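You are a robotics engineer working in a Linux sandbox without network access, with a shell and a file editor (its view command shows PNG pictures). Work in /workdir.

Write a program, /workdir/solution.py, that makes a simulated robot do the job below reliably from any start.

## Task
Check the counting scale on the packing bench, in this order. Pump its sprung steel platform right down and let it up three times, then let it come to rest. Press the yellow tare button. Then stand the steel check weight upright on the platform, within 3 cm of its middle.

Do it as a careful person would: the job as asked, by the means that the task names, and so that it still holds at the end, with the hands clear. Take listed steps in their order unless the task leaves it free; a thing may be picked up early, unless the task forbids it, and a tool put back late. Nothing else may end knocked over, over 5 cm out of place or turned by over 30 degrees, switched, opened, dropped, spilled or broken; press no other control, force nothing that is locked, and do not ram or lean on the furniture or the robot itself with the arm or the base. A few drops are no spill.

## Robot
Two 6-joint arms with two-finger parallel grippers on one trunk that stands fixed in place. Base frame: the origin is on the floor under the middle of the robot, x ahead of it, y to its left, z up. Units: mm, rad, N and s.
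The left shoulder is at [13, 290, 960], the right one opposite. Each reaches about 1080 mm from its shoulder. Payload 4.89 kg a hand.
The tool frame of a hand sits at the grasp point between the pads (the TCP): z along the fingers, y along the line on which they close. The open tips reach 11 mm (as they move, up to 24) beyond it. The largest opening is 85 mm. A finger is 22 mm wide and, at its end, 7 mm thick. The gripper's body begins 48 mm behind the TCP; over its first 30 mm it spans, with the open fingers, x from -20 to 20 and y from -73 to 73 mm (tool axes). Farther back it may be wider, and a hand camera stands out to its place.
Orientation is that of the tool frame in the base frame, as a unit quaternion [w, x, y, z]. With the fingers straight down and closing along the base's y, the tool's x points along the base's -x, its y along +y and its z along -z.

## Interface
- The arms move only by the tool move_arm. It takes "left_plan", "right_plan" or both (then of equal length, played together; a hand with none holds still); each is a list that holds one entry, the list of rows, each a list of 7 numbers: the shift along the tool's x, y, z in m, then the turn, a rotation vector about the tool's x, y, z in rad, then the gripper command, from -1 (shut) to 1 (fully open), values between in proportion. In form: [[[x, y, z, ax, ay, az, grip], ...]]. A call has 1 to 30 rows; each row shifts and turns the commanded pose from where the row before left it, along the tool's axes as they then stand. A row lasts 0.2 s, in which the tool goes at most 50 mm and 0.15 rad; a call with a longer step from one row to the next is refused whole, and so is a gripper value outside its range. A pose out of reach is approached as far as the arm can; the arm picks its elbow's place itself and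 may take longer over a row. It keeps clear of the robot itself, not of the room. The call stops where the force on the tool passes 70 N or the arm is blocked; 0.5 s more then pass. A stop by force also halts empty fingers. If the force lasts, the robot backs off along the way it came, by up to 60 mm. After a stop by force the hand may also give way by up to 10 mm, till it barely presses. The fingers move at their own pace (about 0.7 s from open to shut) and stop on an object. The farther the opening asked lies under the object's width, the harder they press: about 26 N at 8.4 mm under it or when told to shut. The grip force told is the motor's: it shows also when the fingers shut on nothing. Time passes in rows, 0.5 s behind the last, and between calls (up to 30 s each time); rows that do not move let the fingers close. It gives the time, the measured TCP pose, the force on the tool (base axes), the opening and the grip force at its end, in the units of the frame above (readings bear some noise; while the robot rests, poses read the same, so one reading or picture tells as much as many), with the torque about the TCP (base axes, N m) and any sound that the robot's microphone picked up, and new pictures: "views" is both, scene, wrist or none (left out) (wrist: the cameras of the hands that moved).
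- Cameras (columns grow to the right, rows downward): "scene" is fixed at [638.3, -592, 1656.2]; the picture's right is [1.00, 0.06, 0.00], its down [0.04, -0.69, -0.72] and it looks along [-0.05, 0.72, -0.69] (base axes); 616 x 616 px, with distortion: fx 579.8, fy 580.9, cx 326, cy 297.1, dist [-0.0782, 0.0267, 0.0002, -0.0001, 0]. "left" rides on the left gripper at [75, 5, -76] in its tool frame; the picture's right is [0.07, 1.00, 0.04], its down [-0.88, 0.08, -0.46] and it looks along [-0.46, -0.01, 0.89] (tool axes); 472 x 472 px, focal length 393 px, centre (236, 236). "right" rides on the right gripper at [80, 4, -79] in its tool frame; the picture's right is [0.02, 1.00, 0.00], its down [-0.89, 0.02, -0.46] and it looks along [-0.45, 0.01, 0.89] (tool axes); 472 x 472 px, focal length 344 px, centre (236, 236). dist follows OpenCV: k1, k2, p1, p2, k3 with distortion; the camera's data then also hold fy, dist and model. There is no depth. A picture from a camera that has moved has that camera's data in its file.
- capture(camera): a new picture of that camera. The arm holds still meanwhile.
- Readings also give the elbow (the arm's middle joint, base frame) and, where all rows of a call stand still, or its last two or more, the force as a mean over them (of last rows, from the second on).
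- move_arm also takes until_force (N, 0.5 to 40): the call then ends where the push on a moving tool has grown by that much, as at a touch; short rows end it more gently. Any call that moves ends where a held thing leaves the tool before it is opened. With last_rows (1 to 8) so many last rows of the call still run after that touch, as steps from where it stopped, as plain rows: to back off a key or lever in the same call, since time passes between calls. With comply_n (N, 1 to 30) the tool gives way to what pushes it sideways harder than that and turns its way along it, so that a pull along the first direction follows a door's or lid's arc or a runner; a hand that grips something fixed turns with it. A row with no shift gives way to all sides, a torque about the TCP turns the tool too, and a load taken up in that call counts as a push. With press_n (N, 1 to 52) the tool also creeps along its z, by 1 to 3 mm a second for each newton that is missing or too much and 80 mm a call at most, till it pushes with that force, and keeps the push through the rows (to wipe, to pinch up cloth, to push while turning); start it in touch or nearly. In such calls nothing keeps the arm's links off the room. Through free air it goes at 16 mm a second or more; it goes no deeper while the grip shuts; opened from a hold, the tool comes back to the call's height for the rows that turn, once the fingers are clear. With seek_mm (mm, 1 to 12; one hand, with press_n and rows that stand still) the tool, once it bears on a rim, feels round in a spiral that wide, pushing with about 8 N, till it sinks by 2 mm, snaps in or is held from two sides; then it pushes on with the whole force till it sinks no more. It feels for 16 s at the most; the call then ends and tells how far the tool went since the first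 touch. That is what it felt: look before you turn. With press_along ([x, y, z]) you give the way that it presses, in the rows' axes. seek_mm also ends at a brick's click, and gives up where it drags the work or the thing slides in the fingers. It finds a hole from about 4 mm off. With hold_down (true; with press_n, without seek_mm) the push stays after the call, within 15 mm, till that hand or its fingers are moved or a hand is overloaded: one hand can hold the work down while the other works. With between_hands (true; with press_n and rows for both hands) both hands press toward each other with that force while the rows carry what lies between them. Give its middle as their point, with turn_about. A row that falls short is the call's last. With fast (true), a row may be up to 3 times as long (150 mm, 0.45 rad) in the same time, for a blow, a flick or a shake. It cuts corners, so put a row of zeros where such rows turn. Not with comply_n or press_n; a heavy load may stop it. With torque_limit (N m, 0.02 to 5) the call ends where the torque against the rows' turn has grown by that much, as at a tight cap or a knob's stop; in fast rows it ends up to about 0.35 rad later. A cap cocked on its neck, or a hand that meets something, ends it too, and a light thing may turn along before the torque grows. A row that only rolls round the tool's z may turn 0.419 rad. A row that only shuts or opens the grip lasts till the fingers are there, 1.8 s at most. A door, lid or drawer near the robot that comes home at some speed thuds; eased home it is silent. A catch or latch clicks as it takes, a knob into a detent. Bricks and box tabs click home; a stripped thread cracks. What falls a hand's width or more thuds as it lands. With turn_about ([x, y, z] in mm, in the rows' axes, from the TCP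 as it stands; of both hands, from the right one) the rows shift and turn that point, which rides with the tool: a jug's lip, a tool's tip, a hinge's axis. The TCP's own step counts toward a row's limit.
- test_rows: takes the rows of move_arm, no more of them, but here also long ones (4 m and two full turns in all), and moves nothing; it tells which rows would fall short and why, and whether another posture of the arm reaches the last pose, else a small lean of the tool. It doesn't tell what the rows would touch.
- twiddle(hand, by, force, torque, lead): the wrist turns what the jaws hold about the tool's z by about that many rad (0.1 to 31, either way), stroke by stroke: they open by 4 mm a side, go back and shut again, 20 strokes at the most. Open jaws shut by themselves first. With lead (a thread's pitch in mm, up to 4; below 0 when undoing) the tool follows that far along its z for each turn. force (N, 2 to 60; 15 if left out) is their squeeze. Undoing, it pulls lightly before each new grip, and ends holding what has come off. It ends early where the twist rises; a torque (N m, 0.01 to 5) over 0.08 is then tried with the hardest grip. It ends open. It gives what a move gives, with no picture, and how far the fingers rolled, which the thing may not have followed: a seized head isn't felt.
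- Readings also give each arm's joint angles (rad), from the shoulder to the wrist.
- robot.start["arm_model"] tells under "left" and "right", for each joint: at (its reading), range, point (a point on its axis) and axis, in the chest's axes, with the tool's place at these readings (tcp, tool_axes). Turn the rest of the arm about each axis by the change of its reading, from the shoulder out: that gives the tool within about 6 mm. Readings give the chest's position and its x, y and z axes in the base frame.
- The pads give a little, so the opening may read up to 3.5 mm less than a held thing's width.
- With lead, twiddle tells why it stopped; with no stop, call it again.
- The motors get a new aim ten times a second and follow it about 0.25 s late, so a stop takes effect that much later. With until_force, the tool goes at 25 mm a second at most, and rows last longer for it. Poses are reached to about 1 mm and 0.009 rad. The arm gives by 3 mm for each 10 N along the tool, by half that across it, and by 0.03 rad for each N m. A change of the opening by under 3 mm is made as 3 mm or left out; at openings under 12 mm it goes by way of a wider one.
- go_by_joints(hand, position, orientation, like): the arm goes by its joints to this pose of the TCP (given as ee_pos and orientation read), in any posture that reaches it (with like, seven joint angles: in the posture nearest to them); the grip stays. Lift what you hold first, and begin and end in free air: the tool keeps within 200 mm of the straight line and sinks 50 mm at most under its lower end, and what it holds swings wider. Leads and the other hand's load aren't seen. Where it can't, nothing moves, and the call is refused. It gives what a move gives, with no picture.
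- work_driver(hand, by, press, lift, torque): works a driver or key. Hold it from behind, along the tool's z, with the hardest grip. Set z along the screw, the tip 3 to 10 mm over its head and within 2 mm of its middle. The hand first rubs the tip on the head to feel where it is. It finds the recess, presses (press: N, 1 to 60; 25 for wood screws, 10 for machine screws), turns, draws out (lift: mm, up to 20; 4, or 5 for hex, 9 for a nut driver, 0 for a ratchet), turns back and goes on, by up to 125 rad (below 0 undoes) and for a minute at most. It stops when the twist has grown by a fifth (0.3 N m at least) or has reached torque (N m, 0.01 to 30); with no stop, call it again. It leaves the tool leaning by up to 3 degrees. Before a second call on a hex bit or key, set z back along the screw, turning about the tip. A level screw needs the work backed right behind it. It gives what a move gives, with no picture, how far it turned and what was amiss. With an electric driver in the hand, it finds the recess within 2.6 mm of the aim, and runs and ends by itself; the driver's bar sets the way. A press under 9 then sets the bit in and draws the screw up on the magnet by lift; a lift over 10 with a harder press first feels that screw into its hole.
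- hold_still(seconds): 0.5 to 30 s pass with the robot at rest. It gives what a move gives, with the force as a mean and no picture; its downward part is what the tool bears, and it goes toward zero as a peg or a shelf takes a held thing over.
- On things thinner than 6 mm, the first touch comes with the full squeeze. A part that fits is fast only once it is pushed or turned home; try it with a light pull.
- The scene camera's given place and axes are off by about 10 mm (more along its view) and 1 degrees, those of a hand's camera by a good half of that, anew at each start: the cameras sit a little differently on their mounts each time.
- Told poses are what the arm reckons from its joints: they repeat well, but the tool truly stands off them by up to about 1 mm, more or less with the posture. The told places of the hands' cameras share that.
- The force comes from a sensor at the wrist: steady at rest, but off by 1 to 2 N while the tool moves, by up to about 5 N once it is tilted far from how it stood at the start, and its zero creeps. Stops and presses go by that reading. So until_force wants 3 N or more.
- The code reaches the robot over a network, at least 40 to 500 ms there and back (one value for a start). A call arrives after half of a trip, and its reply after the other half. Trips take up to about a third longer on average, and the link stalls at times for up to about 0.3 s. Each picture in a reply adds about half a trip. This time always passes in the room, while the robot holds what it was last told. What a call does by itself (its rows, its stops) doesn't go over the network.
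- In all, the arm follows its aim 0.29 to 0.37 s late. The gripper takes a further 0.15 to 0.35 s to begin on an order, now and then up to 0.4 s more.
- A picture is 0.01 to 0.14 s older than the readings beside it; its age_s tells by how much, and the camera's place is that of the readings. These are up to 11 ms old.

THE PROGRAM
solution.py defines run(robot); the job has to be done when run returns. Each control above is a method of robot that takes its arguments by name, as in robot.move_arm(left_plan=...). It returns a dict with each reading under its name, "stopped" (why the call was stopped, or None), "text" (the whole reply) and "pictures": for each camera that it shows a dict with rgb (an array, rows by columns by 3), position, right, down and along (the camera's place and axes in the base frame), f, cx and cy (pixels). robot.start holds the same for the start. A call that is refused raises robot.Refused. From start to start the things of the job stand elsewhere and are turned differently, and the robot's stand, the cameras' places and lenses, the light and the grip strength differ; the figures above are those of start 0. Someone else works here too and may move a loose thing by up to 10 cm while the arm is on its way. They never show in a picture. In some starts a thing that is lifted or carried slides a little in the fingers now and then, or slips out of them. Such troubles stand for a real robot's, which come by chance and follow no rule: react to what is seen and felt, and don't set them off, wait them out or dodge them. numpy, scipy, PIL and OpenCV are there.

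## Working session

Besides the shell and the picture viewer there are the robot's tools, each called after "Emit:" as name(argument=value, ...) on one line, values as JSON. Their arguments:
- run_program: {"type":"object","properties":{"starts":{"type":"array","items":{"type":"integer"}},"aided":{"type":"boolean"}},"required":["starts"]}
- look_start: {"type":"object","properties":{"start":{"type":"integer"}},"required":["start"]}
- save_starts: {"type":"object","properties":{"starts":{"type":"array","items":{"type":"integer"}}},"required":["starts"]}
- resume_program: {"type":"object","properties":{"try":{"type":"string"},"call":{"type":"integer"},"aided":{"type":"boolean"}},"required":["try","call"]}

Start 0 reads:
time: 0.0
left_ee_pos: [347.5, 172.5, 1285.4]
left_orientation: [-0.001, 0.0, 1.0, 0.0]
left_wrist_force: [0.0, 0.0, 0.0]
left_ft_torque: [0.0, 0.0, 0.0]
left_finger_gap: 85.0
left_grasp_force: 0.1
left_joint angles: [0.351, -0.248, 0.0, 1.41, 1.161, 1.569, 0.349]
left_elbow: [-40.0, 448.9, 1372.0]
right_ee_pos: [363.2, -136.4, 1283.2]
right_orientation: [0.0, -0.001, 1.0, 0.0]
right_wrist_force: [0.0, 0.0, 0.0]
right_ft_torque: [0.0, 0.0, 0.0]
right_finger_gap: 85.0
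right_grasp_force: 0.0
right_joint angles: [0.424, -0.168, 0.0, 1.356, 1.187, 1.571, 0.422]
right_elbow: [-6.9, -442.9, 1378.8]
chest position: [0.1, 0.1, 960.3]
chest axes: [[1.0, 0.0004, 0.0], [-0.0004, 1.0, 0.0], [0.0, 0.0, 1.0]]
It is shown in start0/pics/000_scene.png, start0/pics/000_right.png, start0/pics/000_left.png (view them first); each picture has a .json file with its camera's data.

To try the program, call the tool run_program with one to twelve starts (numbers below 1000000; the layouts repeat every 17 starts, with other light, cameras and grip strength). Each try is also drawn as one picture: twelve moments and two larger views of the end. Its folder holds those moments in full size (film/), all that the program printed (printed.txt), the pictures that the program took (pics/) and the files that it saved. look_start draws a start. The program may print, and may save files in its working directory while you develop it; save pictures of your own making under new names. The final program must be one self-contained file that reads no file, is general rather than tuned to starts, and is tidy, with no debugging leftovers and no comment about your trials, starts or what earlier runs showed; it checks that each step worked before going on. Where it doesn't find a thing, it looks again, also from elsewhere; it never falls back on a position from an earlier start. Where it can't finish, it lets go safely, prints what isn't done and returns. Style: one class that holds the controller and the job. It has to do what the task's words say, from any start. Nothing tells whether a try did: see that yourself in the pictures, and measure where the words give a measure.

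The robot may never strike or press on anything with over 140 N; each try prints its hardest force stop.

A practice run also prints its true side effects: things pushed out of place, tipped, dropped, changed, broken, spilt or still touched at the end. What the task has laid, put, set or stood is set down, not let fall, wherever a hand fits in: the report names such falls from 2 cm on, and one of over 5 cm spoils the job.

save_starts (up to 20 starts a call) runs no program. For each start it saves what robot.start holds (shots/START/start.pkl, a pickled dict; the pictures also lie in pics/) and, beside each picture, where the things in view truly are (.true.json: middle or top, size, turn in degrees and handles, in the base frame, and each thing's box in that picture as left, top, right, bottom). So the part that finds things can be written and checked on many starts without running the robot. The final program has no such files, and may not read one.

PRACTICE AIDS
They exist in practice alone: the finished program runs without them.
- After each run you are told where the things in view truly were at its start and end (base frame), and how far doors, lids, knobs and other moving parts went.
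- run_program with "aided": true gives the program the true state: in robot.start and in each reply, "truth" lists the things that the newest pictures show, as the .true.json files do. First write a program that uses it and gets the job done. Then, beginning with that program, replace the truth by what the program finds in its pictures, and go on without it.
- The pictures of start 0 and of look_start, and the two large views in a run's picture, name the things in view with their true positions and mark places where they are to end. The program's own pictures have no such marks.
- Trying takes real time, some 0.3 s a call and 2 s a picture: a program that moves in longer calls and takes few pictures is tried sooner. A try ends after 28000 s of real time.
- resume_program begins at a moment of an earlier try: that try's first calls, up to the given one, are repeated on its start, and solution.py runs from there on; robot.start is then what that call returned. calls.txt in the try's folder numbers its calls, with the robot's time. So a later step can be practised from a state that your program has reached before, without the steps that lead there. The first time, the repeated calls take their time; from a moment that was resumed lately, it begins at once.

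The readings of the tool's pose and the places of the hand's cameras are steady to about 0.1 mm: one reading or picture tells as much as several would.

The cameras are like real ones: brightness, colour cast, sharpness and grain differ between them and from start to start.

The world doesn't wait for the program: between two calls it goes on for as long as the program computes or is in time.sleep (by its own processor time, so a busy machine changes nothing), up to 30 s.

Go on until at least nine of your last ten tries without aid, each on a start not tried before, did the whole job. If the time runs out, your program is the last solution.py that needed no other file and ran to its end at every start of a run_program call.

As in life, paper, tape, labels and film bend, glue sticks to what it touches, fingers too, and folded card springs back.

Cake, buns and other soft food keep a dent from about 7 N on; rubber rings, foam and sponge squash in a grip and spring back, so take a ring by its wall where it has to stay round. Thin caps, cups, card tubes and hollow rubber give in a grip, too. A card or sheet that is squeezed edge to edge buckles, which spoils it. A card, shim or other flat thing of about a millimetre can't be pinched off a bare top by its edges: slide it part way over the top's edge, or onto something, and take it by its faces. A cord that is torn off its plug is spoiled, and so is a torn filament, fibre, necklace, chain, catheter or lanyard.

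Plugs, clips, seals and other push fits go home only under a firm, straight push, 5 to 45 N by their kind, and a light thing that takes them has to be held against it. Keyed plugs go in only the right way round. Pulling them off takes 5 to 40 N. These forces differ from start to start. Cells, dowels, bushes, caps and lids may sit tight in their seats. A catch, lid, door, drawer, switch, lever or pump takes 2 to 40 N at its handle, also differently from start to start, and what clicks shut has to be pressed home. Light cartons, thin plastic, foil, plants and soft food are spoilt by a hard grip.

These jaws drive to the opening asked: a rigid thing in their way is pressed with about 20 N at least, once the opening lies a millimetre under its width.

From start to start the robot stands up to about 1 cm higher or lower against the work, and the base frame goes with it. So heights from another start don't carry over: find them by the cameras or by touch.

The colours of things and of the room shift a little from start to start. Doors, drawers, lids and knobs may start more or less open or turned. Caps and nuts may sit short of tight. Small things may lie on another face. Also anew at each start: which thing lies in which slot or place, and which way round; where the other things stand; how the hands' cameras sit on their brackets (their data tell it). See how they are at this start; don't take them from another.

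```bash
cd /workdir; ls -laR . | head -50; cat start0/pics/*.json; nproc; python3 -c "import cv2, scipy, numpy; print(cv2.__version__, scipy.__version__, numpy.__version__)"
```

```text
.:
total 16
drwxr-xr-x  4 agent agent 4096 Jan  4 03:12 .
drwxr-xr-x 22 root  root  4096 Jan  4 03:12 ..
drwxr-xr-x  2 agent agent 4096 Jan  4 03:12 pics
drwxr-xr-x  3 agent agent 4096 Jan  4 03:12 start0

./pics:
total 8
drwxr-xr-x 2 agent agent 4096 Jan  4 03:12 .
drwxr-xr-x 4 agent agent 4096 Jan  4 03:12 ..

./start0:
total 12
drwxr-xr-x 3 agent agent 4096 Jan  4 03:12 .
drwxr-xr-x 4 agent agent 4096 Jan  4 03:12 ..
drwxr-xr-x 2 agent agent 4096 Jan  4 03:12 pics

./start0/pics:
total 1168
drwxr-xr-x 2 agent agent   4096 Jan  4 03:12 .
drwxr-xr-x 3 agent agent   4096 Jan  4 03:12 ..
-rw-r--r-- 1 agent agent    198 Jan  1  1970 000_left.json
-rw-r--r-- 1 agent agent 334522 Jan  1  1970 000_left.png
-rw-r--r-- 1 agent agent    197 Jan  1  1970 000_right.json
-rw-r--r-- 1 agent agent 337370 Jan  1  1970 000_right.png
-rw-r--r-- 1 agent agent    274 Jan  1  1970 000_scene.json
-rw-r--r-- 1 agent agent 498496 Jan  1  1970 000_scene.png
{"position": [272.4, 175.5, 1362.3], "right": [-0.0664, 0.9968, -0.0448], "down": [0.8834, 0.0795, 0.4618], "along": [0.4638, -0.0089, -0.8859], "f": 392.8, "cx": 236.0, "cy": 236.0, "age_s": 0.119}{"position": [282.2, -133.8, 1361.7], "right": [-0.0253, 0.9997, 0.0015], "down": [0.8897, 0.0219, 0.4561], "along": [0.4559, 0.0129, -0.8899], "f": 343.8, "cx": 236.0, "cy": 236.0, "age_s": 0.099}{"position": [638.3, -592.0, 1656.2], "right": [0.998, 0.0626, 0.0], "down": [0.0432, -0.6883, -0.7241], "along": [-0.0453, 0.7227, -0.6896], "f": 579.8, "cx": 326.0, "cy": 297.1, "fy": 580.9, "dist": [-0.0782, 0.0267, 0.0002, -0.0001, 0], "model": "radial", "age_s": 0.102}2
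4.12.0 1.16.1 2.3.5
```

View /workdir/start0/pics/000_scene.png

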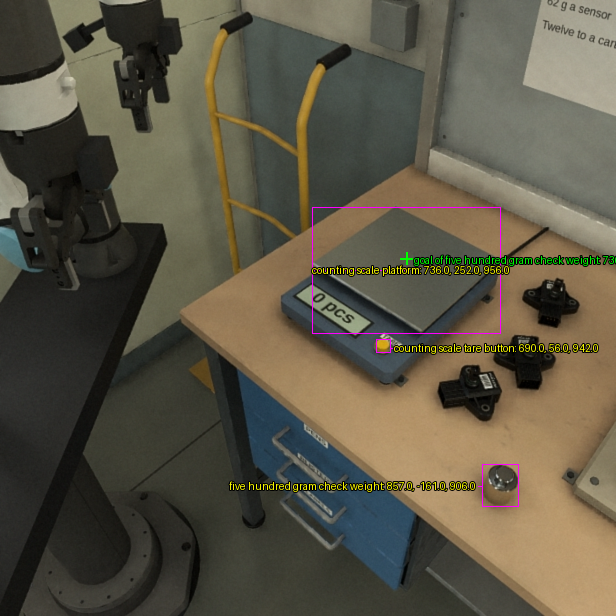

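View /workdir/start0/pics/000_right.png

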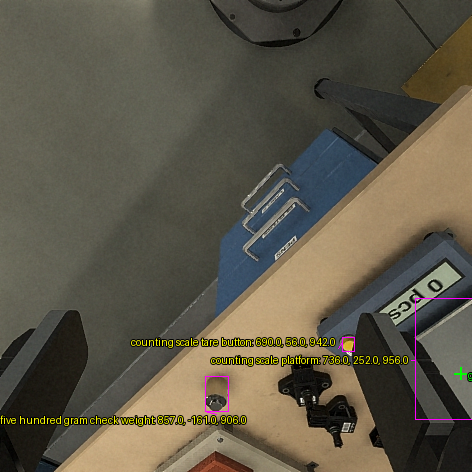

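View /workdir/start0/pics/000_left.png

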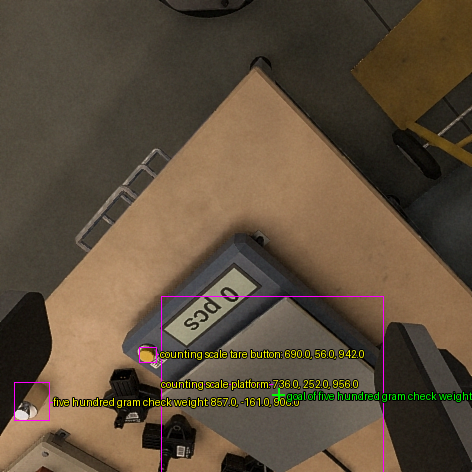

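Emit:
save_starts(starts=[0,1,2,3,4,5,6,7,8,9,10,11,12,13,14,15,16])

```text
shots/0: start.pkl, pics/000_scene.true.json, pics/000_right.true.json, pics/000_left.true.json
shots/1: start.pkl, pics/000_scene.true.json, pics/000_right.true.json, pics/000_left.true.json
shots/2: start.pkl, pics/000_scene.true.json, pics/000_right.true.json, pics/000_left.true.json
shots/3: start.pkl, pics/000_scene.true.json, pics/000_right.true.json, pics/000_left.true.json
shots/4: start.pkl, pics/000_scene.true.json, pics/000_right.true.json, pics/000_left.true.json
shots/5: start.pkl, pics/000_scene.true.json, pics/000_right.true.json, pics/000_left.true.json
shots/6: start.pkl, pics/000_scene.true.json, pics/000_right.true.json, pics/000_left.true.json
shots/7: start.pkl, pics/000_scene.true.json, pics/000_right.true.json, pics/000_left.true.json
shots/8: start.pkl, pics/000_scene.true.json, pics/000_right.true.json, pics/000_left.true.json
shots/9: start.pkl, pics/000_scene.true.json, pics/000_right.true.json, pics/000_left.true.json
shots/10: start.pkl, pics/000_scene.true.json, pics/000_right.true.json, pics/000_left.true.json
shots/11: start.pkl, pics/000_scene.true.json, pics/000_right.true.json, pics/000_left.true.json
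shots/12: start.pkl, pics/000_scene.true.json, pics/000_right.true.json, pics/000_left.true.json
shots/13: start.pkl, pics/000_scene.true.json, pics/000_right.true.json, pics/000_left.true.json
shots/14: start.pkl, pics/000_scene.true.json, pics/000_right.true.json, pics/000_left.true.json
shots/15: start.pkl, pics/000_scene.true.json, pics/000_right.true.json, pics/000_left.true.json
shots/16: start.pkl, pics/000_scene.true.json, pics/000_right.true.json, pics/000_left.true.json
```

```bash
cd /workdir; ls shots/0 shots/0/pics; cat shots/0/pics/000_scene.true.json; echo; python3 -c "
import pickle
s=pickle.load(open('shots/0/start.pkl','rb'))
for k,v in s.items():
    if k=='pictures':
        for c,p in v.items(): print(c,{a:(b if a!='rgb' else b.shape) for a,b in p.items()})
    else: print(k,repr(v))
"
python3 - <<'E'
import json,pickle
for i in range(17):
    t=json.load(open(f'/workdir/shots/{i}/pics/000_scene.true.json'))
    s=pickle.load(open(f'/workdir/shots/{i}/start.pkl','rb'))
    print(i, s['pictures']['scene']['position'], s['left_ee_pos'], s['right_ee_pos'])
    print('   ',t)
E
```

```text
shots/0:
pics
start.pkl

shots/0/pics:
000_left.json
000_left.png
000_left.true.json
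000_right.json
000_right.png
000_right.true.json
000_scene.json
000_scene.png
000_scene.true.json
{"time_s": 0.0, "things": [{"name": "counting scale platform", "centre": [736.0, 252.0, 956.0], "moves": "slides", "axis": [0.0, 0.0, -1.0], "now": 0.0, "shut_open": [-2.0, 14.0], "box": [312, 207, 500, 333]}, {"name": "counting scale tare button", "centre": [690.0, 56.0, 942.0], "handles": [[690.0, 56.0, 947.0]], "moves": "slides", "axis": [0.0, 0.0, -1.0], "now": -0.0, "shut_open": [0.0, 5.0], "box": [376, 339, 390, 352]}, {"name": "five hundred gram check weight", "centre": [857.0, -161.0, 906.0], "size": [42.0, 42.0, 53.0], "yaw": 136.0, "tilt": 0, "foot_top_z": [880.0, 933.0], "box": [482, 464, 518, 506]}, {"name": "counting scale pan", "top": [736.0, 252.0, 960.0], "size": [240.0, 240.0], "yaw": -40.0}]}
stopped None
text 'time: 0.0\nleft_ee_pos: [347.5, 172.5, 1285.4]\nleft_orientation: [-0.001, 0.0, 1.0, 0.0]\nleft_wrist_force: [0.0, 0.0, 0.0]\nleft_ft_torque: [0.0, 0.0, 0.0]\nleft_finger_gap: 85.0\nleft_grasp_force: 0.1\nleft_joint angles: [0.351, -0.248, 0.0, 1.41, 1.161, 1.569, 0.349]\nleft_elbow: [-40.0, 448.9, 1372.0]\nright_ee_pos: [363.2, -136.4, 1283.2]\nright_orientation: [0.0, -0.001, 1.0, 0.0]\nright_wrist_force: [0.0, 0.0, 0.0]\nright_ft_torque: [0.0, 0.0, 0.0]\nright_finger_gap: 85.0\nright_grasp_force: 0.0\nright_joint angles: [0.424, -0.168, 0.0, 1.356, 1.187, 1.571, 0.422]\nright_elbow: [-6.9, -442.9, 1378.8]\nchest position: [0.1, 0.1, 960.3]\nchest axes: [[1.0, 0.0004, 0.0], [-0.0004, 1.0, 0.0], [0.0, 0.0, 1.0]]'
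time 0.0
left_ee_pos [347.5, 172.5, 1285.4]
left_orientation [-0.001, 0.0, 1.0, 0.0]
left_wrist_force [0.0, 0.0, 0.0]
left_ft_torque [0.0, 0.0, 0.0]
left_finger_gap 85.0
left_grasp_force 0.1
left_joint angles [0.351, -0.248, 0.0, 1.41, 1.161, 1.569, 0.349]
left_elbow [-40.0, 448.9, 1372.0]
right_ee_pos [363.2, -136.4, 1283.2]
right_orientation [0.0, -0.001, 1.0, 0.0]
right_wrist_force [0.0, 0.0, 0.0]
right_ft_torque [0.0, 0.0, 0.0]
right_finger_gap 85.0
right_grasp_force 0.0
right_joint angles [0.424, -0.168, 0.0, 1.356, 1.187, 1.571, 0.422]
right_elbow [-6.9, -442.9, 1378.8]
chest position [0.1, 0.1, 960.3]
chest axes [[1.0, 0.0004, 0.0], [-0.0004, 1.0, 0.0], [0.0, 0.0, 1.0]]
scene {'position': array([ 638.3, -592. , 1656.2]), 'right': array([0.998 , 0.0626, 0.    ]), 'down': array([ 0.0432, -0.6883, -0.7241]), 'along': array([-0.0453,  0.7227, -0.6896]), 'f': 579.8, 'cx': 326.0, 'cy': 297.1, 'fy': 580.9, 'dist': array([-0.0782,  0.0267,  0.0002, -0.0001,  0.    ]), 'model': 'radial', 'age_s': 0.102, 'rgb': (616, 616, 3)}
right {'position': array([ 282.2, -133.8, 1361.7]), 'right': array([-0.0253,  0.9997,  0.0015]), 'down': array([0.8897, 0.0219, 0.4561]), 'along': array([ 0.4559,  0.0129, -0.8899]), 'f': 343.8, 'cx': 236.0, 'cy': 236.0, 'age_s': 0.099, 'rgb': (472, 472, 3)}
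left {'position': array([ 272.4,  175.5, 1362.3]), 'right': array([-0.0664,  0.9968, -0.0448]), 'down': array([0.8834, 0.0795, 0.4618]), 'along': array([ 0.4638, -0.0089, -0.8859]), 'f': 392.8, 'cx': 236.0, 'cy': 236.0, 'age_s': 0.119, 'rgb': (472, 472, 3)}
arm_model {'left': {'at': [0.34994, -0.24766, 0.0, 1.4104, 1.16117, 1.56975, 0.34959], 'range': [[-2.96706, 2.96706], [-1.65806, 1.95477], [0.0, 0.0], [0.03491, 2.86234], [-1.15192, 4.76475], [-2.96706, 2.96706], [-3.05433, 3.05433]], 'point': [[60.0, 420.0, 0.0], [12.7, 290.4, 0.0], [12.7, 290.4, 0.0], [-40.3, 449.2, 412.0], [297.7, 325.8, 567.6], [254.2, 206.5, 567.6], [347.9, 172.1, 467.5]], 'axis': [[0.0, 0.0, -1.0], [0.3429, 0.9394, 0.0], [0.0, 0.0, 0.0], [0.3429, 0.9394, 0.0], [-0.3429, -0.9394, 0.0], [0.9394, -0.3429, -0.0015], [0.0018, 0.0004, 1.0]], 'slides': [False, False, False, False, False, False, False], 'tcp': [347.7, 172.1, 325.4], 'tool_axes': [[-1.0, 0.0005, 0.0018], [0.0005, 1.0, -0.0004], [-0.0018, -0.0004, -1.0]]}, 'right': {'at': [0.42324, -0.16755, 0.0, 1.35542, 1.18752, 1.57062, 0.42272], 'range': [[-2.96706, 2.96706], [-1.65806, 1.95477], [0.0, 0.0], [0.03491, 2.86234], [-1.15192, 4.76475], [-2.96706, 2.96706], [-3.05433, 3.05433]], 'point': [[60.0, -420.0, 0.0], [3.3, -294.2, 0.0], [3.3, -294.2, 0.0], [-7.5, -442.7, 419.0], [324.0, -293.4, 565.5], [271.8, -177.6, 565.5], [363.0, -136.5, 465.5]], 'axis': [[0.0, 0.0, 1.0], [-0.4108, 0.9117, 0.0], [0.0, 0.0, 0.0], [-0.4108, 0.9117, 0.0], [0.4108, -0.9117, 0.0], [-0.9117, -0.4108, 0.0003], [-0.0004, 0.0, -1.0]], 'slides': [False, False, False, False, False, False, False], 'tcp': [362.9, -136.5, 323.4], 'tool_axes': [[-1.0, -0.0006, 0.0004], [-0.0006, 1.0, 0.0], [-0.0004, 0.0, -1.0]]}}
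0 [ 638.3 -592.  1656.2] [347.5, 172.5, 1285.4] [363.2, -136.4, 1283.2]
    {'time_s': 0.0, 'things': [{'name': 'counting scale platform', 'centre': [736.0, 252.0, 956.0], 'moves': 'slides', 'axis': [0.0, 0.0, -1.0], 'now': 0.0, 'shut_open': [-2.0, 14.0], 'box': [312, 207, 500, 333]}, {'name': 'counting scale tare button', 'centre': [690.0, 56.0, 942.0], 'handles': [[690.0, 56.0, 947.0]], 'moves': 'slides', 'axis': [0.0, 0.0, -1.0], 'now': -0.0, 'shut_open': [0.0, 5.0], 'box': [376, 339, 390, 352]}, {'name': 'five hundred gram check weight', 'centre': [857.0, -161.0, 906.0], 'size': [42.0, 42.0, 53.0], 'yaw': 136.0, 'tilt': 0, 'foot_top_z': [880.0, 933.0], 'box': [482, 464, 518, 506]}, {'name': 'counting scale pan', 'top': [736.0, 252.0, 960.0], 'size': [240.0, 240.0], 'yaw': -40.0}]}
1 [1010.1 -694.3 1673.8] [521.5, 282.7, 1206.7] [424.2, -212.3, 1263.6]
    {'time_s': 0.0, 'things': [{'name': 'counting scale platform', 'centre': [736.0, 240.0, 947.0], 'moves': 'slides', 'axis': [0.0, 0.0, -1.0], 'now': 0.0, 'shut_open': [-2.0, 14.0], 'box': [356, 193, 515, 286]}, {'name': 'counting scale tare button', 'centre': [680.0, 46.0, 933.0], 'handles': [[680.0, 46.0, 938.0]], 'moves': 'slides', 'axis': [0.0, 0.0, -1.0], 'now': -0.0, 'shut_open': [0.0, 5.0], 'box': [357, 277, 369, 287]}, {'name': 'five hundred gram check weight', 'centre': [930.0, -341.0, 898.0], 'size': [42.0, 42.0, 53.0], 'yaw': -40.0, 'tilt': 0, 'foot_top_z': [871.0, 924.0], 'box': [365, 507, 399, 548]}, {'name': 'counting scale pan', 'top': [736.0, 240.0, 951.0], 'size': [240.0, 240.0], 'yaw': -43.0}]}
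2 [ 654.2  673.4 1615.1] [440.7, 176.0, 1238.7] [459.4, -119.1, 1224.3]
    {'time_s': 0.0, 'things': [{'name': 'counting scale platform', 'centre': [734.0, 210.0, 957.0], 'moves': 'slides', 'axis': [0.0, 0.0, -1.0], 'now': 0.0, 'shut_open': [-2.0, 14.0], 'box': [137, 319, 400, 541]}, {'name': 'counting scale tare button', 'centre': [673.0, 18.0, 943.0], 'handles': [[673.0, 18.0, 948.0]], 'moves': 'slides', 'axis': [0.0, 0.0, -1.0], 'now': -0.0, 'shut_open': [0.0, 5.0], 'box': [313, 314, 327, 327]}, {'name': 'five hundred gram check weight', 'centre': [999.0, -66.0, 907.0], 'size': [42.0, 42.0, 53.0], 'yaw': 159.0, 'tilt': 0, 'foot_top_z': [881.0, 934.0], 'box': [121, 277, 149, 311]}, {'name': 'counting scale pan', 'top': [734.0, 210.0, 961.0], 'size': [240.0, 240.0], 'yaw': -44.0}]}
3 [1001.5 -592.  1539.6] [500.5, 331.7, 1255.3] [371.1, -112.3, 1250.6]
    {'time_s': 0.0, 'things': [{'name': 'counting scale platform', 'centre': [743.0, 236.0, 957.0], 'moves': 'slides', 'axis': [0.0, 0.0, -1.0], 'now': 0.0, 'shut_open': [-2.0, 14.0], 'box': [319, 275, 500, 373]}, {'name': 'counting scale tare button', 'centre': [682.0, 44.0, 944.0], 'handles': [[682.0, 44.0, 949.0]], 'moves': 'slides', 'axis': [0.0, 0.0, -1.0], 'now': -0.0, 'shut_open': [0.0, 5.0], 'box': [320, 366, 333, 378]}, {'name': 'five hundred gram check weight', 'centre': [978.0, -52.0, 908.0], 'size': [42.0, 42.0, 53.0], 'yaw': 31.0, 'tilt': 0, 'foot_top_z': [881.0, 934.0], 'box': [466, 479, 504, 524]}, {'name': 'counting scale pan', 'top': [743.0, 236.0, 961.0], 'size': [240.0, 240.0], 'yaw': -44.0}]}
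4 [1159.7 -827.  1717.9] [510.5, 231.0, 1194.6] [502.6, -247.4, 1227.3]
    {'time_s': 0.0, 'things': [{'name': 'counting scale platform', 'centre': [688.0, 202.0, 947.0], 'moves': 'slides', 'axis': [0.0, 0.0, -1.0], 'now': 0.0, 'shut_open': [-2.0, 14.0], 'box': [357, 256, 537, 354]}, {'name': 'counting scale tare button', 'centre': [630.0, 10.0, 933.0], 'handles': [[630.0, 10.0, 938.0]], 'moves': 'slides', 'axis': [0.0, 0.0, -1.0], 'now': -0.0, 'shut_open': [0.0, 5.0], 'box': [347, 345, 360, 357]}, {'name': 'five hundred gram check weight', 'centre': [752.0, -202.0, 897.0], 'size': [42.0, 42.0, 53.0], 'yaw': 122.0, 'tilt': 0, 'foot_top_z': [871.0, 924.0], 'box': [327, 459, 358, 500]}, {'name': 'counting scale pan', 'top': [688.0, 202.0, 951.0], 'size': [240.0, 240.0], 'yaw': -43.0}, {'name': 'finished sensor', 'centre': [661.0, -95.0, 908.0], 'size': [105.0, 94.0, 74.0], 'yaw': -70.0, 'tilt': 0, 'foot_top_z': [871.0, 945.0], 'box': [301, 384, 365, 447]}]}
5 [1052.  -642.1 1735. ] [426.1, 207.8, 1242.3] [522.1, -202.7, 1196.9]
    {'time_s': 0.0, 'things': [{'name': 'counting scale platform', 'centre': [729.0, 277.0, 953.0], 'moves': 'slides', 'axis': [0.0, 0.0, -1.0], 'now': 0.0, 'shut_open': [-2.0, 14.0], 'box': [344, 183, 479, 265]}, {'name': 'counting scale tare button', 'centre': [671.0, 85.0, 939.0], 'handles': [[671.0, 85.0, 944.0]], 'moves': 'slides', 'axis': [0.0, 0.0, -1.0], 'now': -0.0, 'shut_open': [0.0, 5.0], 'box': [341, 257, 351, 267]}, {'name': 'five hundred gram check weight', 'centre': [983.0, -344.0, 903.0], 'size': [42.0, 42.0, 53.0], 'yaw': -103.0, 'tilt': 0, 'foot_top_z': [877.0, 930.0], 'box': [360, 492, 389, 528]}, {'name': 'counting scale pan', 'top': [729.0, 277.0, 957.0], 'size': [240.0, 240.0], 'yaw': -44.0}, {'name': 'finished sensor', 'centre':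 [799.0, -127.0, 914.0], 'size': [105.0, 94.0, 74.0], 'yaw': -11.0, 'tilt': 0, 'foot_top_z': [877.0, 951.0], 'box': [322, 343, 371, 390]}]}
6 [1418.1 -735.1 1889.6] [498.3, 256.5, 1211.7] [430.8, -198.2, 1232.8]
    {'time_s': 0.0, 'things': [{'name': 'counting scale platform', 'centre': [750.0, 245.0, 957.0], 'moves': 'slides', 'axis': [0.0, 0.0, -1.0], 'now': 0.0, 'shut_open': [-2.0, 14.0], 'box': [367, 210, 510, 293]}, {'name': 'counting scale tare button', 'centre': [692.0, 53.0, 943.0], 'handles': [[692.0, 53.0, 948.0]], 'moves': 'slides', 'axis': [0.0, 0.0, -1.0], 'now': -0.0, 'shut_open': [0.0, 5.0], 'box': [340, 280, 352, 291]}, {'name': 'five hundred gram check weight', 'centre': [937.0, -305.0, 907.0], 'size': [42.0, 42.0, 53.0], 'yaw': 78.0, 'tilt': 0, 'foot_top_z': [881.0, 934.0], 'box': [282, 470, 310, 507]}, {'name': 'counting scale pan', 'top': [750.0, 245.0, 961.0], 'size': [240.0, 240.0], 'yaw': -43.0}]}
7 [ 693.2 -776.2 1698.1] [354.8, 157.9, 1271.5] [334.2, -197.0, 1304.8]
    {'time_s': 0.0, 'things': [{'name': 'counting scale platform', 'centre': [690.0, 225.0, 964.0], 'moves': 'slides', 'axis': [0.0, 0.0, -1.0], 'now': 0.0, 'shut_open': [-2.0, 14.0], 'box': [290, 200, 450, 299]}, {'name': 'counting scale tare button', 'centre': [637.0, 31.0, 950.0], 'handles': [[637.0, 31.0, 955.0]], 'moves': 'slides', 'axis': [0.0, 0.0, -1.0], 'now': -0.0, 'shut_open': [0.0, 5.0], 'box': [333, 302, 344, 313]}, {'name': 'five hundred gram check weight', 'centre': [905.0, -380.0, 915.0], 'size': [42.0, 42.0, 53.0], 'yaw': -123.0, 'tilt': 0, 'foot_top_z': [888.0, 941.0], 'box': [481, 507, 515, 547]}, {'name': 'counting scale pan', 'top': [690.0, 225.0, 968.0], 'size': [240.0, 240.0], 'yaw': -42.0}]}
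8 [ 894.5 -596.3 1803.7] [369.3, 118.5, 1277.4] [509.8, -231.8, 1198.9]
    {'time_s': 0.0, 'things': [{'name': 'counting scale platform', 'centre': [780.0, 187.0, 951.0], 'moves': 'slides', 'axis': [0.0, 0.0, -1.0], 'now': 0.0, 'shut_open': [-2.0, 14.0], 'box': [310, 163, 467, 278]}, {'name': 'counting scale tare button', 'centre': [706.0, 0.0, 937.0], 'handles': [[706.0, 0.0, 942.0]], 'moves': 'slides', 'axis': [0.0, 0.0, -1.0], 'now': -0.0, 'shut_open': [0.0, 5.0], 'box': [317, 271, 328, 282]}, {'name': 'five hundred gram check weight', 'centre': [978.0, -339.0, 901.0], 'size': [42.0, 42.0, 53.0], 'yaw': 167.0, 'tilt': 0, 'foot_top_z': [875.0, 928.0], 'box': [392, 480, 422, 513]}, {'name': 'counting scale pan', 'top': [780.0, 187.0, 955.0], 'size': [240.0, 240.0], 'yaw': -48.0}]}
9 [ 761.   353.7 1564.6] [381.1, -72.2, 1181.1] [339.6, -445.4, 1277.3]
    {'time_s': 0.0, 'things': [{'name': 'counting scale platform', 'centre': [722.0, -301.0, 960.0], 'moves': 'slides', 'axis': [0.0, 0.0, -1.0], 'now': 0.0, 'shut_open': [-2.0, 14.0], 'box': [130, 335, 320, 476]}, {'name': 'counting scale tare button', 'centre': [553.0, -410.0, 946.0], 'handles': [[553.0, -410.0, 951.0]], 'moves': 'slides', 'axis': [0.0, 0.0, -1.0], 'now': -0.0, 'shut_open': [0.0, 5.0], 'box': [300, 341, 312, 352]}, {'name': 'five hundred gram check weight', 'centre': [907.0, -693.0, 911.0], 'size': [42.0, 42.0, 53.0], 'yaw': 49.0, 'tilt': 0, 'foot_top_z': [884.0, 937.0], 'box': [101, 288, 124, 317]}, {'name': 'counting scale pan', 'top': [722.0, -301.0, 964.0], 'size': [240.0, 240.0], 'yaw': -84.0}]}
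10 [ 805.4 -297.2 1738.2] [412.3, 234.3, 1276.8] [445.3, -164.0, 1250.4]
    {'time_s': 0.0, 'things': [{'name': 'counting scale platform', 'centre': [750.0, 234.0, 960.0], 'moves': 'slides', 'axis': [0.0, 0.0, -1.0], 'now': 0.0, 'shut_open': [-2.0, 14.0], 'box': [377, 293, 589, 462]}, {'name': 'counting scale tare button', 'centre': [689.0, 42.0, 947.0], 'handles': [[689.0, 42.0, 952.0]], 'moves': 'slides', 'axis': [0.0, 0.0, -1.0], 'now': -0.0, 'shut_open': [0.0, 5.0], 'box': [370, 442, 386, 458]}, {'name': 'five hundred gram check weight', 'centre': [672.0, -13.0, 911.0], 'size': [42.0, 42.0, 53.0], 'yaw': -117.0, 'tilt': 0, 'foot_top_z': [884.0, 937.0], 'box': [331, 466, 361, 504]}, {'name': 'counting scale pan', 'top': [750.0, 234.0, 964.0], 'size': [240.0, 240.0], 'yaw': -44.0}]}
11 [ 996.1 -480.1 1650.2] [344.7, 178.0, 1298.2] [435.3, -188.8, 1246.6]
    {'time_s': 0.0, 'things': [{'name': 'counting scale platform', 'centre': [724.0, 193.0, 964.0], 'moves': 'slides', 'axis': [0.0, 0.0, -1.0], 'now': 0.0, 'shut_open': [-2.0, 14.0], 'box': [353, 257, 522, 363]}, {'name': 'counting scale tare button', 'centre': [660.0, 2.0, 950.0], 'handles': [[660.0, 2.0, 955.0]], 'moves': 'slides', 'axis': [0.0, 0.0, -1.0], 'now': -0.0, 'shut_open': [0.0, 5.0], 'box': [330, 347, 343, 360]}, {'name': 'five hundred gram check weight', 'centre': [794.0, -239.0, 915.0], 'size': [42.0, 42.0, 53.0], 'yaw': -49.0, 'tilt': 0, 'foot_top_z': [888.0, 941.0], 'box': [283, 501, 316, 543]}, {'name': 'counting scale pan', 'top': [724.0, 193.0, 968.0], 'size': [240.0, 240.0], 'yaw': -45.0}]}
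12 [1138.4 -692.3 1546.1] [367.1, 125.9, 1274.6] [467.6, -308.6, 1226.2]
    {'time_s': 0.0, 'things': [{'name': 'counting scale platform', 'centre': [781.0, 109.0, 948.0], 'moves': 'slides', 'axis': [0.0, 0.0, -1.0], 'now': 0.0, 'shut_open': [-2.0, 14.0], 'box': [352, 258, 491, 337]}, {'name': 'counting scale tare button', 'centre': [696.0, -73.0, 934.0], 'handles': [[696.0, -73.0, 939.0]], 'moves': 'slides', 'axis': [0.0, 0.0, -1.0], 'now': -0.0, 'shut_open': [0.0, 5.0], 'box': [322, 321, 334, 332]}, {'name': 'five hundred gram check weight', 'centre': [853.0, -413.0, 899.0], 'size': [42.0, 42.0, 53.0], 'yaw': 161.0, 'tilt': 0, 'foot_top_z': [872.0, 925.0], 'box': [247, 496, 282, 541]}, {'name': 'counting scale pan', 'top': [781.0, 109.0, 952.0], 'size': [240.0, 240.0], 'yaw': -51.0}]}
13 [1180.4 -602.2 1732.3] [450.2, 150.0, 1212.8] [431.2, -197.6, 1250.2]
    {'time_s': 0.0, 'things': [{'name': 'counting scale platform', 'centre': [752.0, 188.0, 960.0], 'moves': 'slides', 'axis': [0.0, 0.0, -1.0], 'now': 0.0, 'shut_open': [-2.0, 14.0], 'box': [349, 208, 483, 300]}, {'name': 'counting scale tare button', 'centre': [674.0, 2.0, 946.0], 'handles': [[674.0, 2.0, 951.0]], 'moves': 'slides', 'axis': [0.0, 0.0, -1.0], 'now': -0.0, 'shut_open': [0.0, 5.0], 'box': [314, 277, 326, 288]}, {'name': 'five hundred gram check weight', 'centre': [926.0, -400.0, 910.0], 'size': [42.0, 42.0, 53.0], 'yaw': 160.0, 'tilt': 0, 'foot_top_z': [884.0, 937.0], 'box': [244, 510, 276, 549]}, {'name': 'counting scale pan', 'top': [752.0, 188.0, 964.0], 'size': [240.0, 240.0], 'yaw': -49.0}]}
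14 [1100.5 -709.3 1598.8] [428.2, 204.9, 1240.4] [452.1, -142.9, 1212.8]
    {'time_s': 0.0, 'things': [{'name': 'counting scale platform', 'centre': [661.0, 273.0, 958.0], 'moves': 'slides', 'axis': [0.0, 0.0, -1.0], 'now': 0.0, 'shut_open': [-2.0, 14.0], 'box': [314, 158, 463, 236]}, {'name': 'counting scale tare button', 'centre': [620.0, 76.0, 944.0], 'handles': [[620.0, 76.0, 949.0]], 'moves': 'slides', 'axis': [0.0, 0.0, -1.0], 'now': -0.0, 'shut_open': [0.0, 5.0], 'box': [316, 231, 327, 241]}, {'name': 'five hundred gram check weight', 'centre': [1018.0, -313.0, 908.0], 'size': [42.0, 42.0, 53.0], 'yaw': 123.0, 'tilt': 0, 'foot_top_z': [882.0, 935.0], 'box': [396, 475, 431, 519]}, {'name': 'counting scale pan', 'top': [661.0, 273.0, 962.0], 'size': [240.0, 240.0], 'yaw': -38.0}]}
15 [1022.5 -739.3 1773.2] [385.4, 45.7, 1284.7] [426.3, -364.5, 1232.3]
    {'time_s': 0.0, 'things': [{'name': 'counting scale platform', 'centre': [734.0, 68.0, 963.0], 'moves': 'slides', 'axis': [0.0, 0.0, -1.0], 'now': 0.0, 'shut_open': [-2.0, 14.0], 'box': [360, 230, 489, 312]}, {'name': 'counting scale tare button', 'centre': [649.0, -114.0, 950.0], 'handles': [[649.0, -114.0, 955.0]], 'moves': 'slides', 'axis': [0.0, 0.0, -1.0], 'now': -0.0, 'shut_open': [0.0, 5.0], 'box': [338, 299, 348, 309]}, {'name': 'five hundred gram check weight', 'centre': [924.0, -500.0, 914.0], 'size': [42.0, 42.0, 53.0], 'yaw': 127.0, 'tilt': 0, 'foot_top_z': [887.0, 940.0], 'box': [334, 522, 362, 556]}, {'name': 'counting scale pan', 'top': [734.0, 68.0, 967.0], 'size': [240.0, 240.0], 'yaw': -52.0}]}
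16 [  434.4 -1004.8  1853.5] [446.5, 160.5, 1234.0] [351.8, -163.3, 1288.2]
    {'time_s': 0.0, 'things': [{'name': 'counting scale platform', 'centre': [747.0, 216.0, 965.0], 'moves': 'slides', 'axis': [0.0, 0.0, -1.0], 'now': 0.0, 'shut_open': [-2.0, 14.0], 'box': [194, 256, 368, 358]}, {'name': 'counting scale tare button', 'centre': [694.0, 22.0, 951.0], 'handles': [[694.0, 22.0, 956.0]], 'moves': 'slides', 'axis': [0.0, 0.0, -1.0], 'now': -0.0, 'shut_open': [0.0, 5.0], 'box': [277, 371, 289, 382]}, {'name': 'five hundred gram check weight', 'centre': [959.0, -241.0, 915.0], 'size': [42.0, 42.0, 53.0], 'yaw': -159.0, 'tilt': 0, 'foot_top_z': [889.0, 942.0], 'box': [472, 451, 503, 489]}, {'name': 'counting scale pan', 'top': [747.0, 216.0, 969.0], 'size': [240.0, 240.0], 'yaw': -42.0}]}
```

```bash
cd /workdir; mkdir -p my; cat > my/montage.py <<'E'
import sys, cv2, numpy as np
def montage(ims, cols, out, size=None, labels=None):
    if size: ims=[cv2.resize(i,(size,size),interpolation=cv2.INTER_AREA if i.shape[0]>size else cv2.INTER_CUBIC) for i in ims]
    h=max(i.shape[0] for i in ims); w=max(i.shape[1] for i in ims)
    rows=(len(ims)+cols-1)//cols
    M=np.zeros((rows*h,cols*w,3),np.uint8)
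    for k,i in enumerate(ims):
        i=i.copy()
        if labels: cv2.putText(i,str(labels[k]),(4,18),0,0.6,(0,255,255),2)
        M[k//cols*h:k//cols*h+i.shape[0],k%cols*w:k%cols*w+i.shape[1]]=i
    cv2.imwrite(out,M)
E
python3 - <<'E'
import sys; sys.path.insert(0,'/workdir/my')
from montage import *
ims=[cv2.imread(f'/workdir/shots/{i}/pics/000_scene.png') for i in range(17)]
montage(ims[:6],3,'/workdir/my/m0.png',labels=range(0,6))
montage(ims[6:12],3,'/workdir/my/m1.png',labels=range(6,12))
montage(ims[12:],3,'/workdir/my/m2.png',labels=range(12,17))
E
```

```text
(no output)
```

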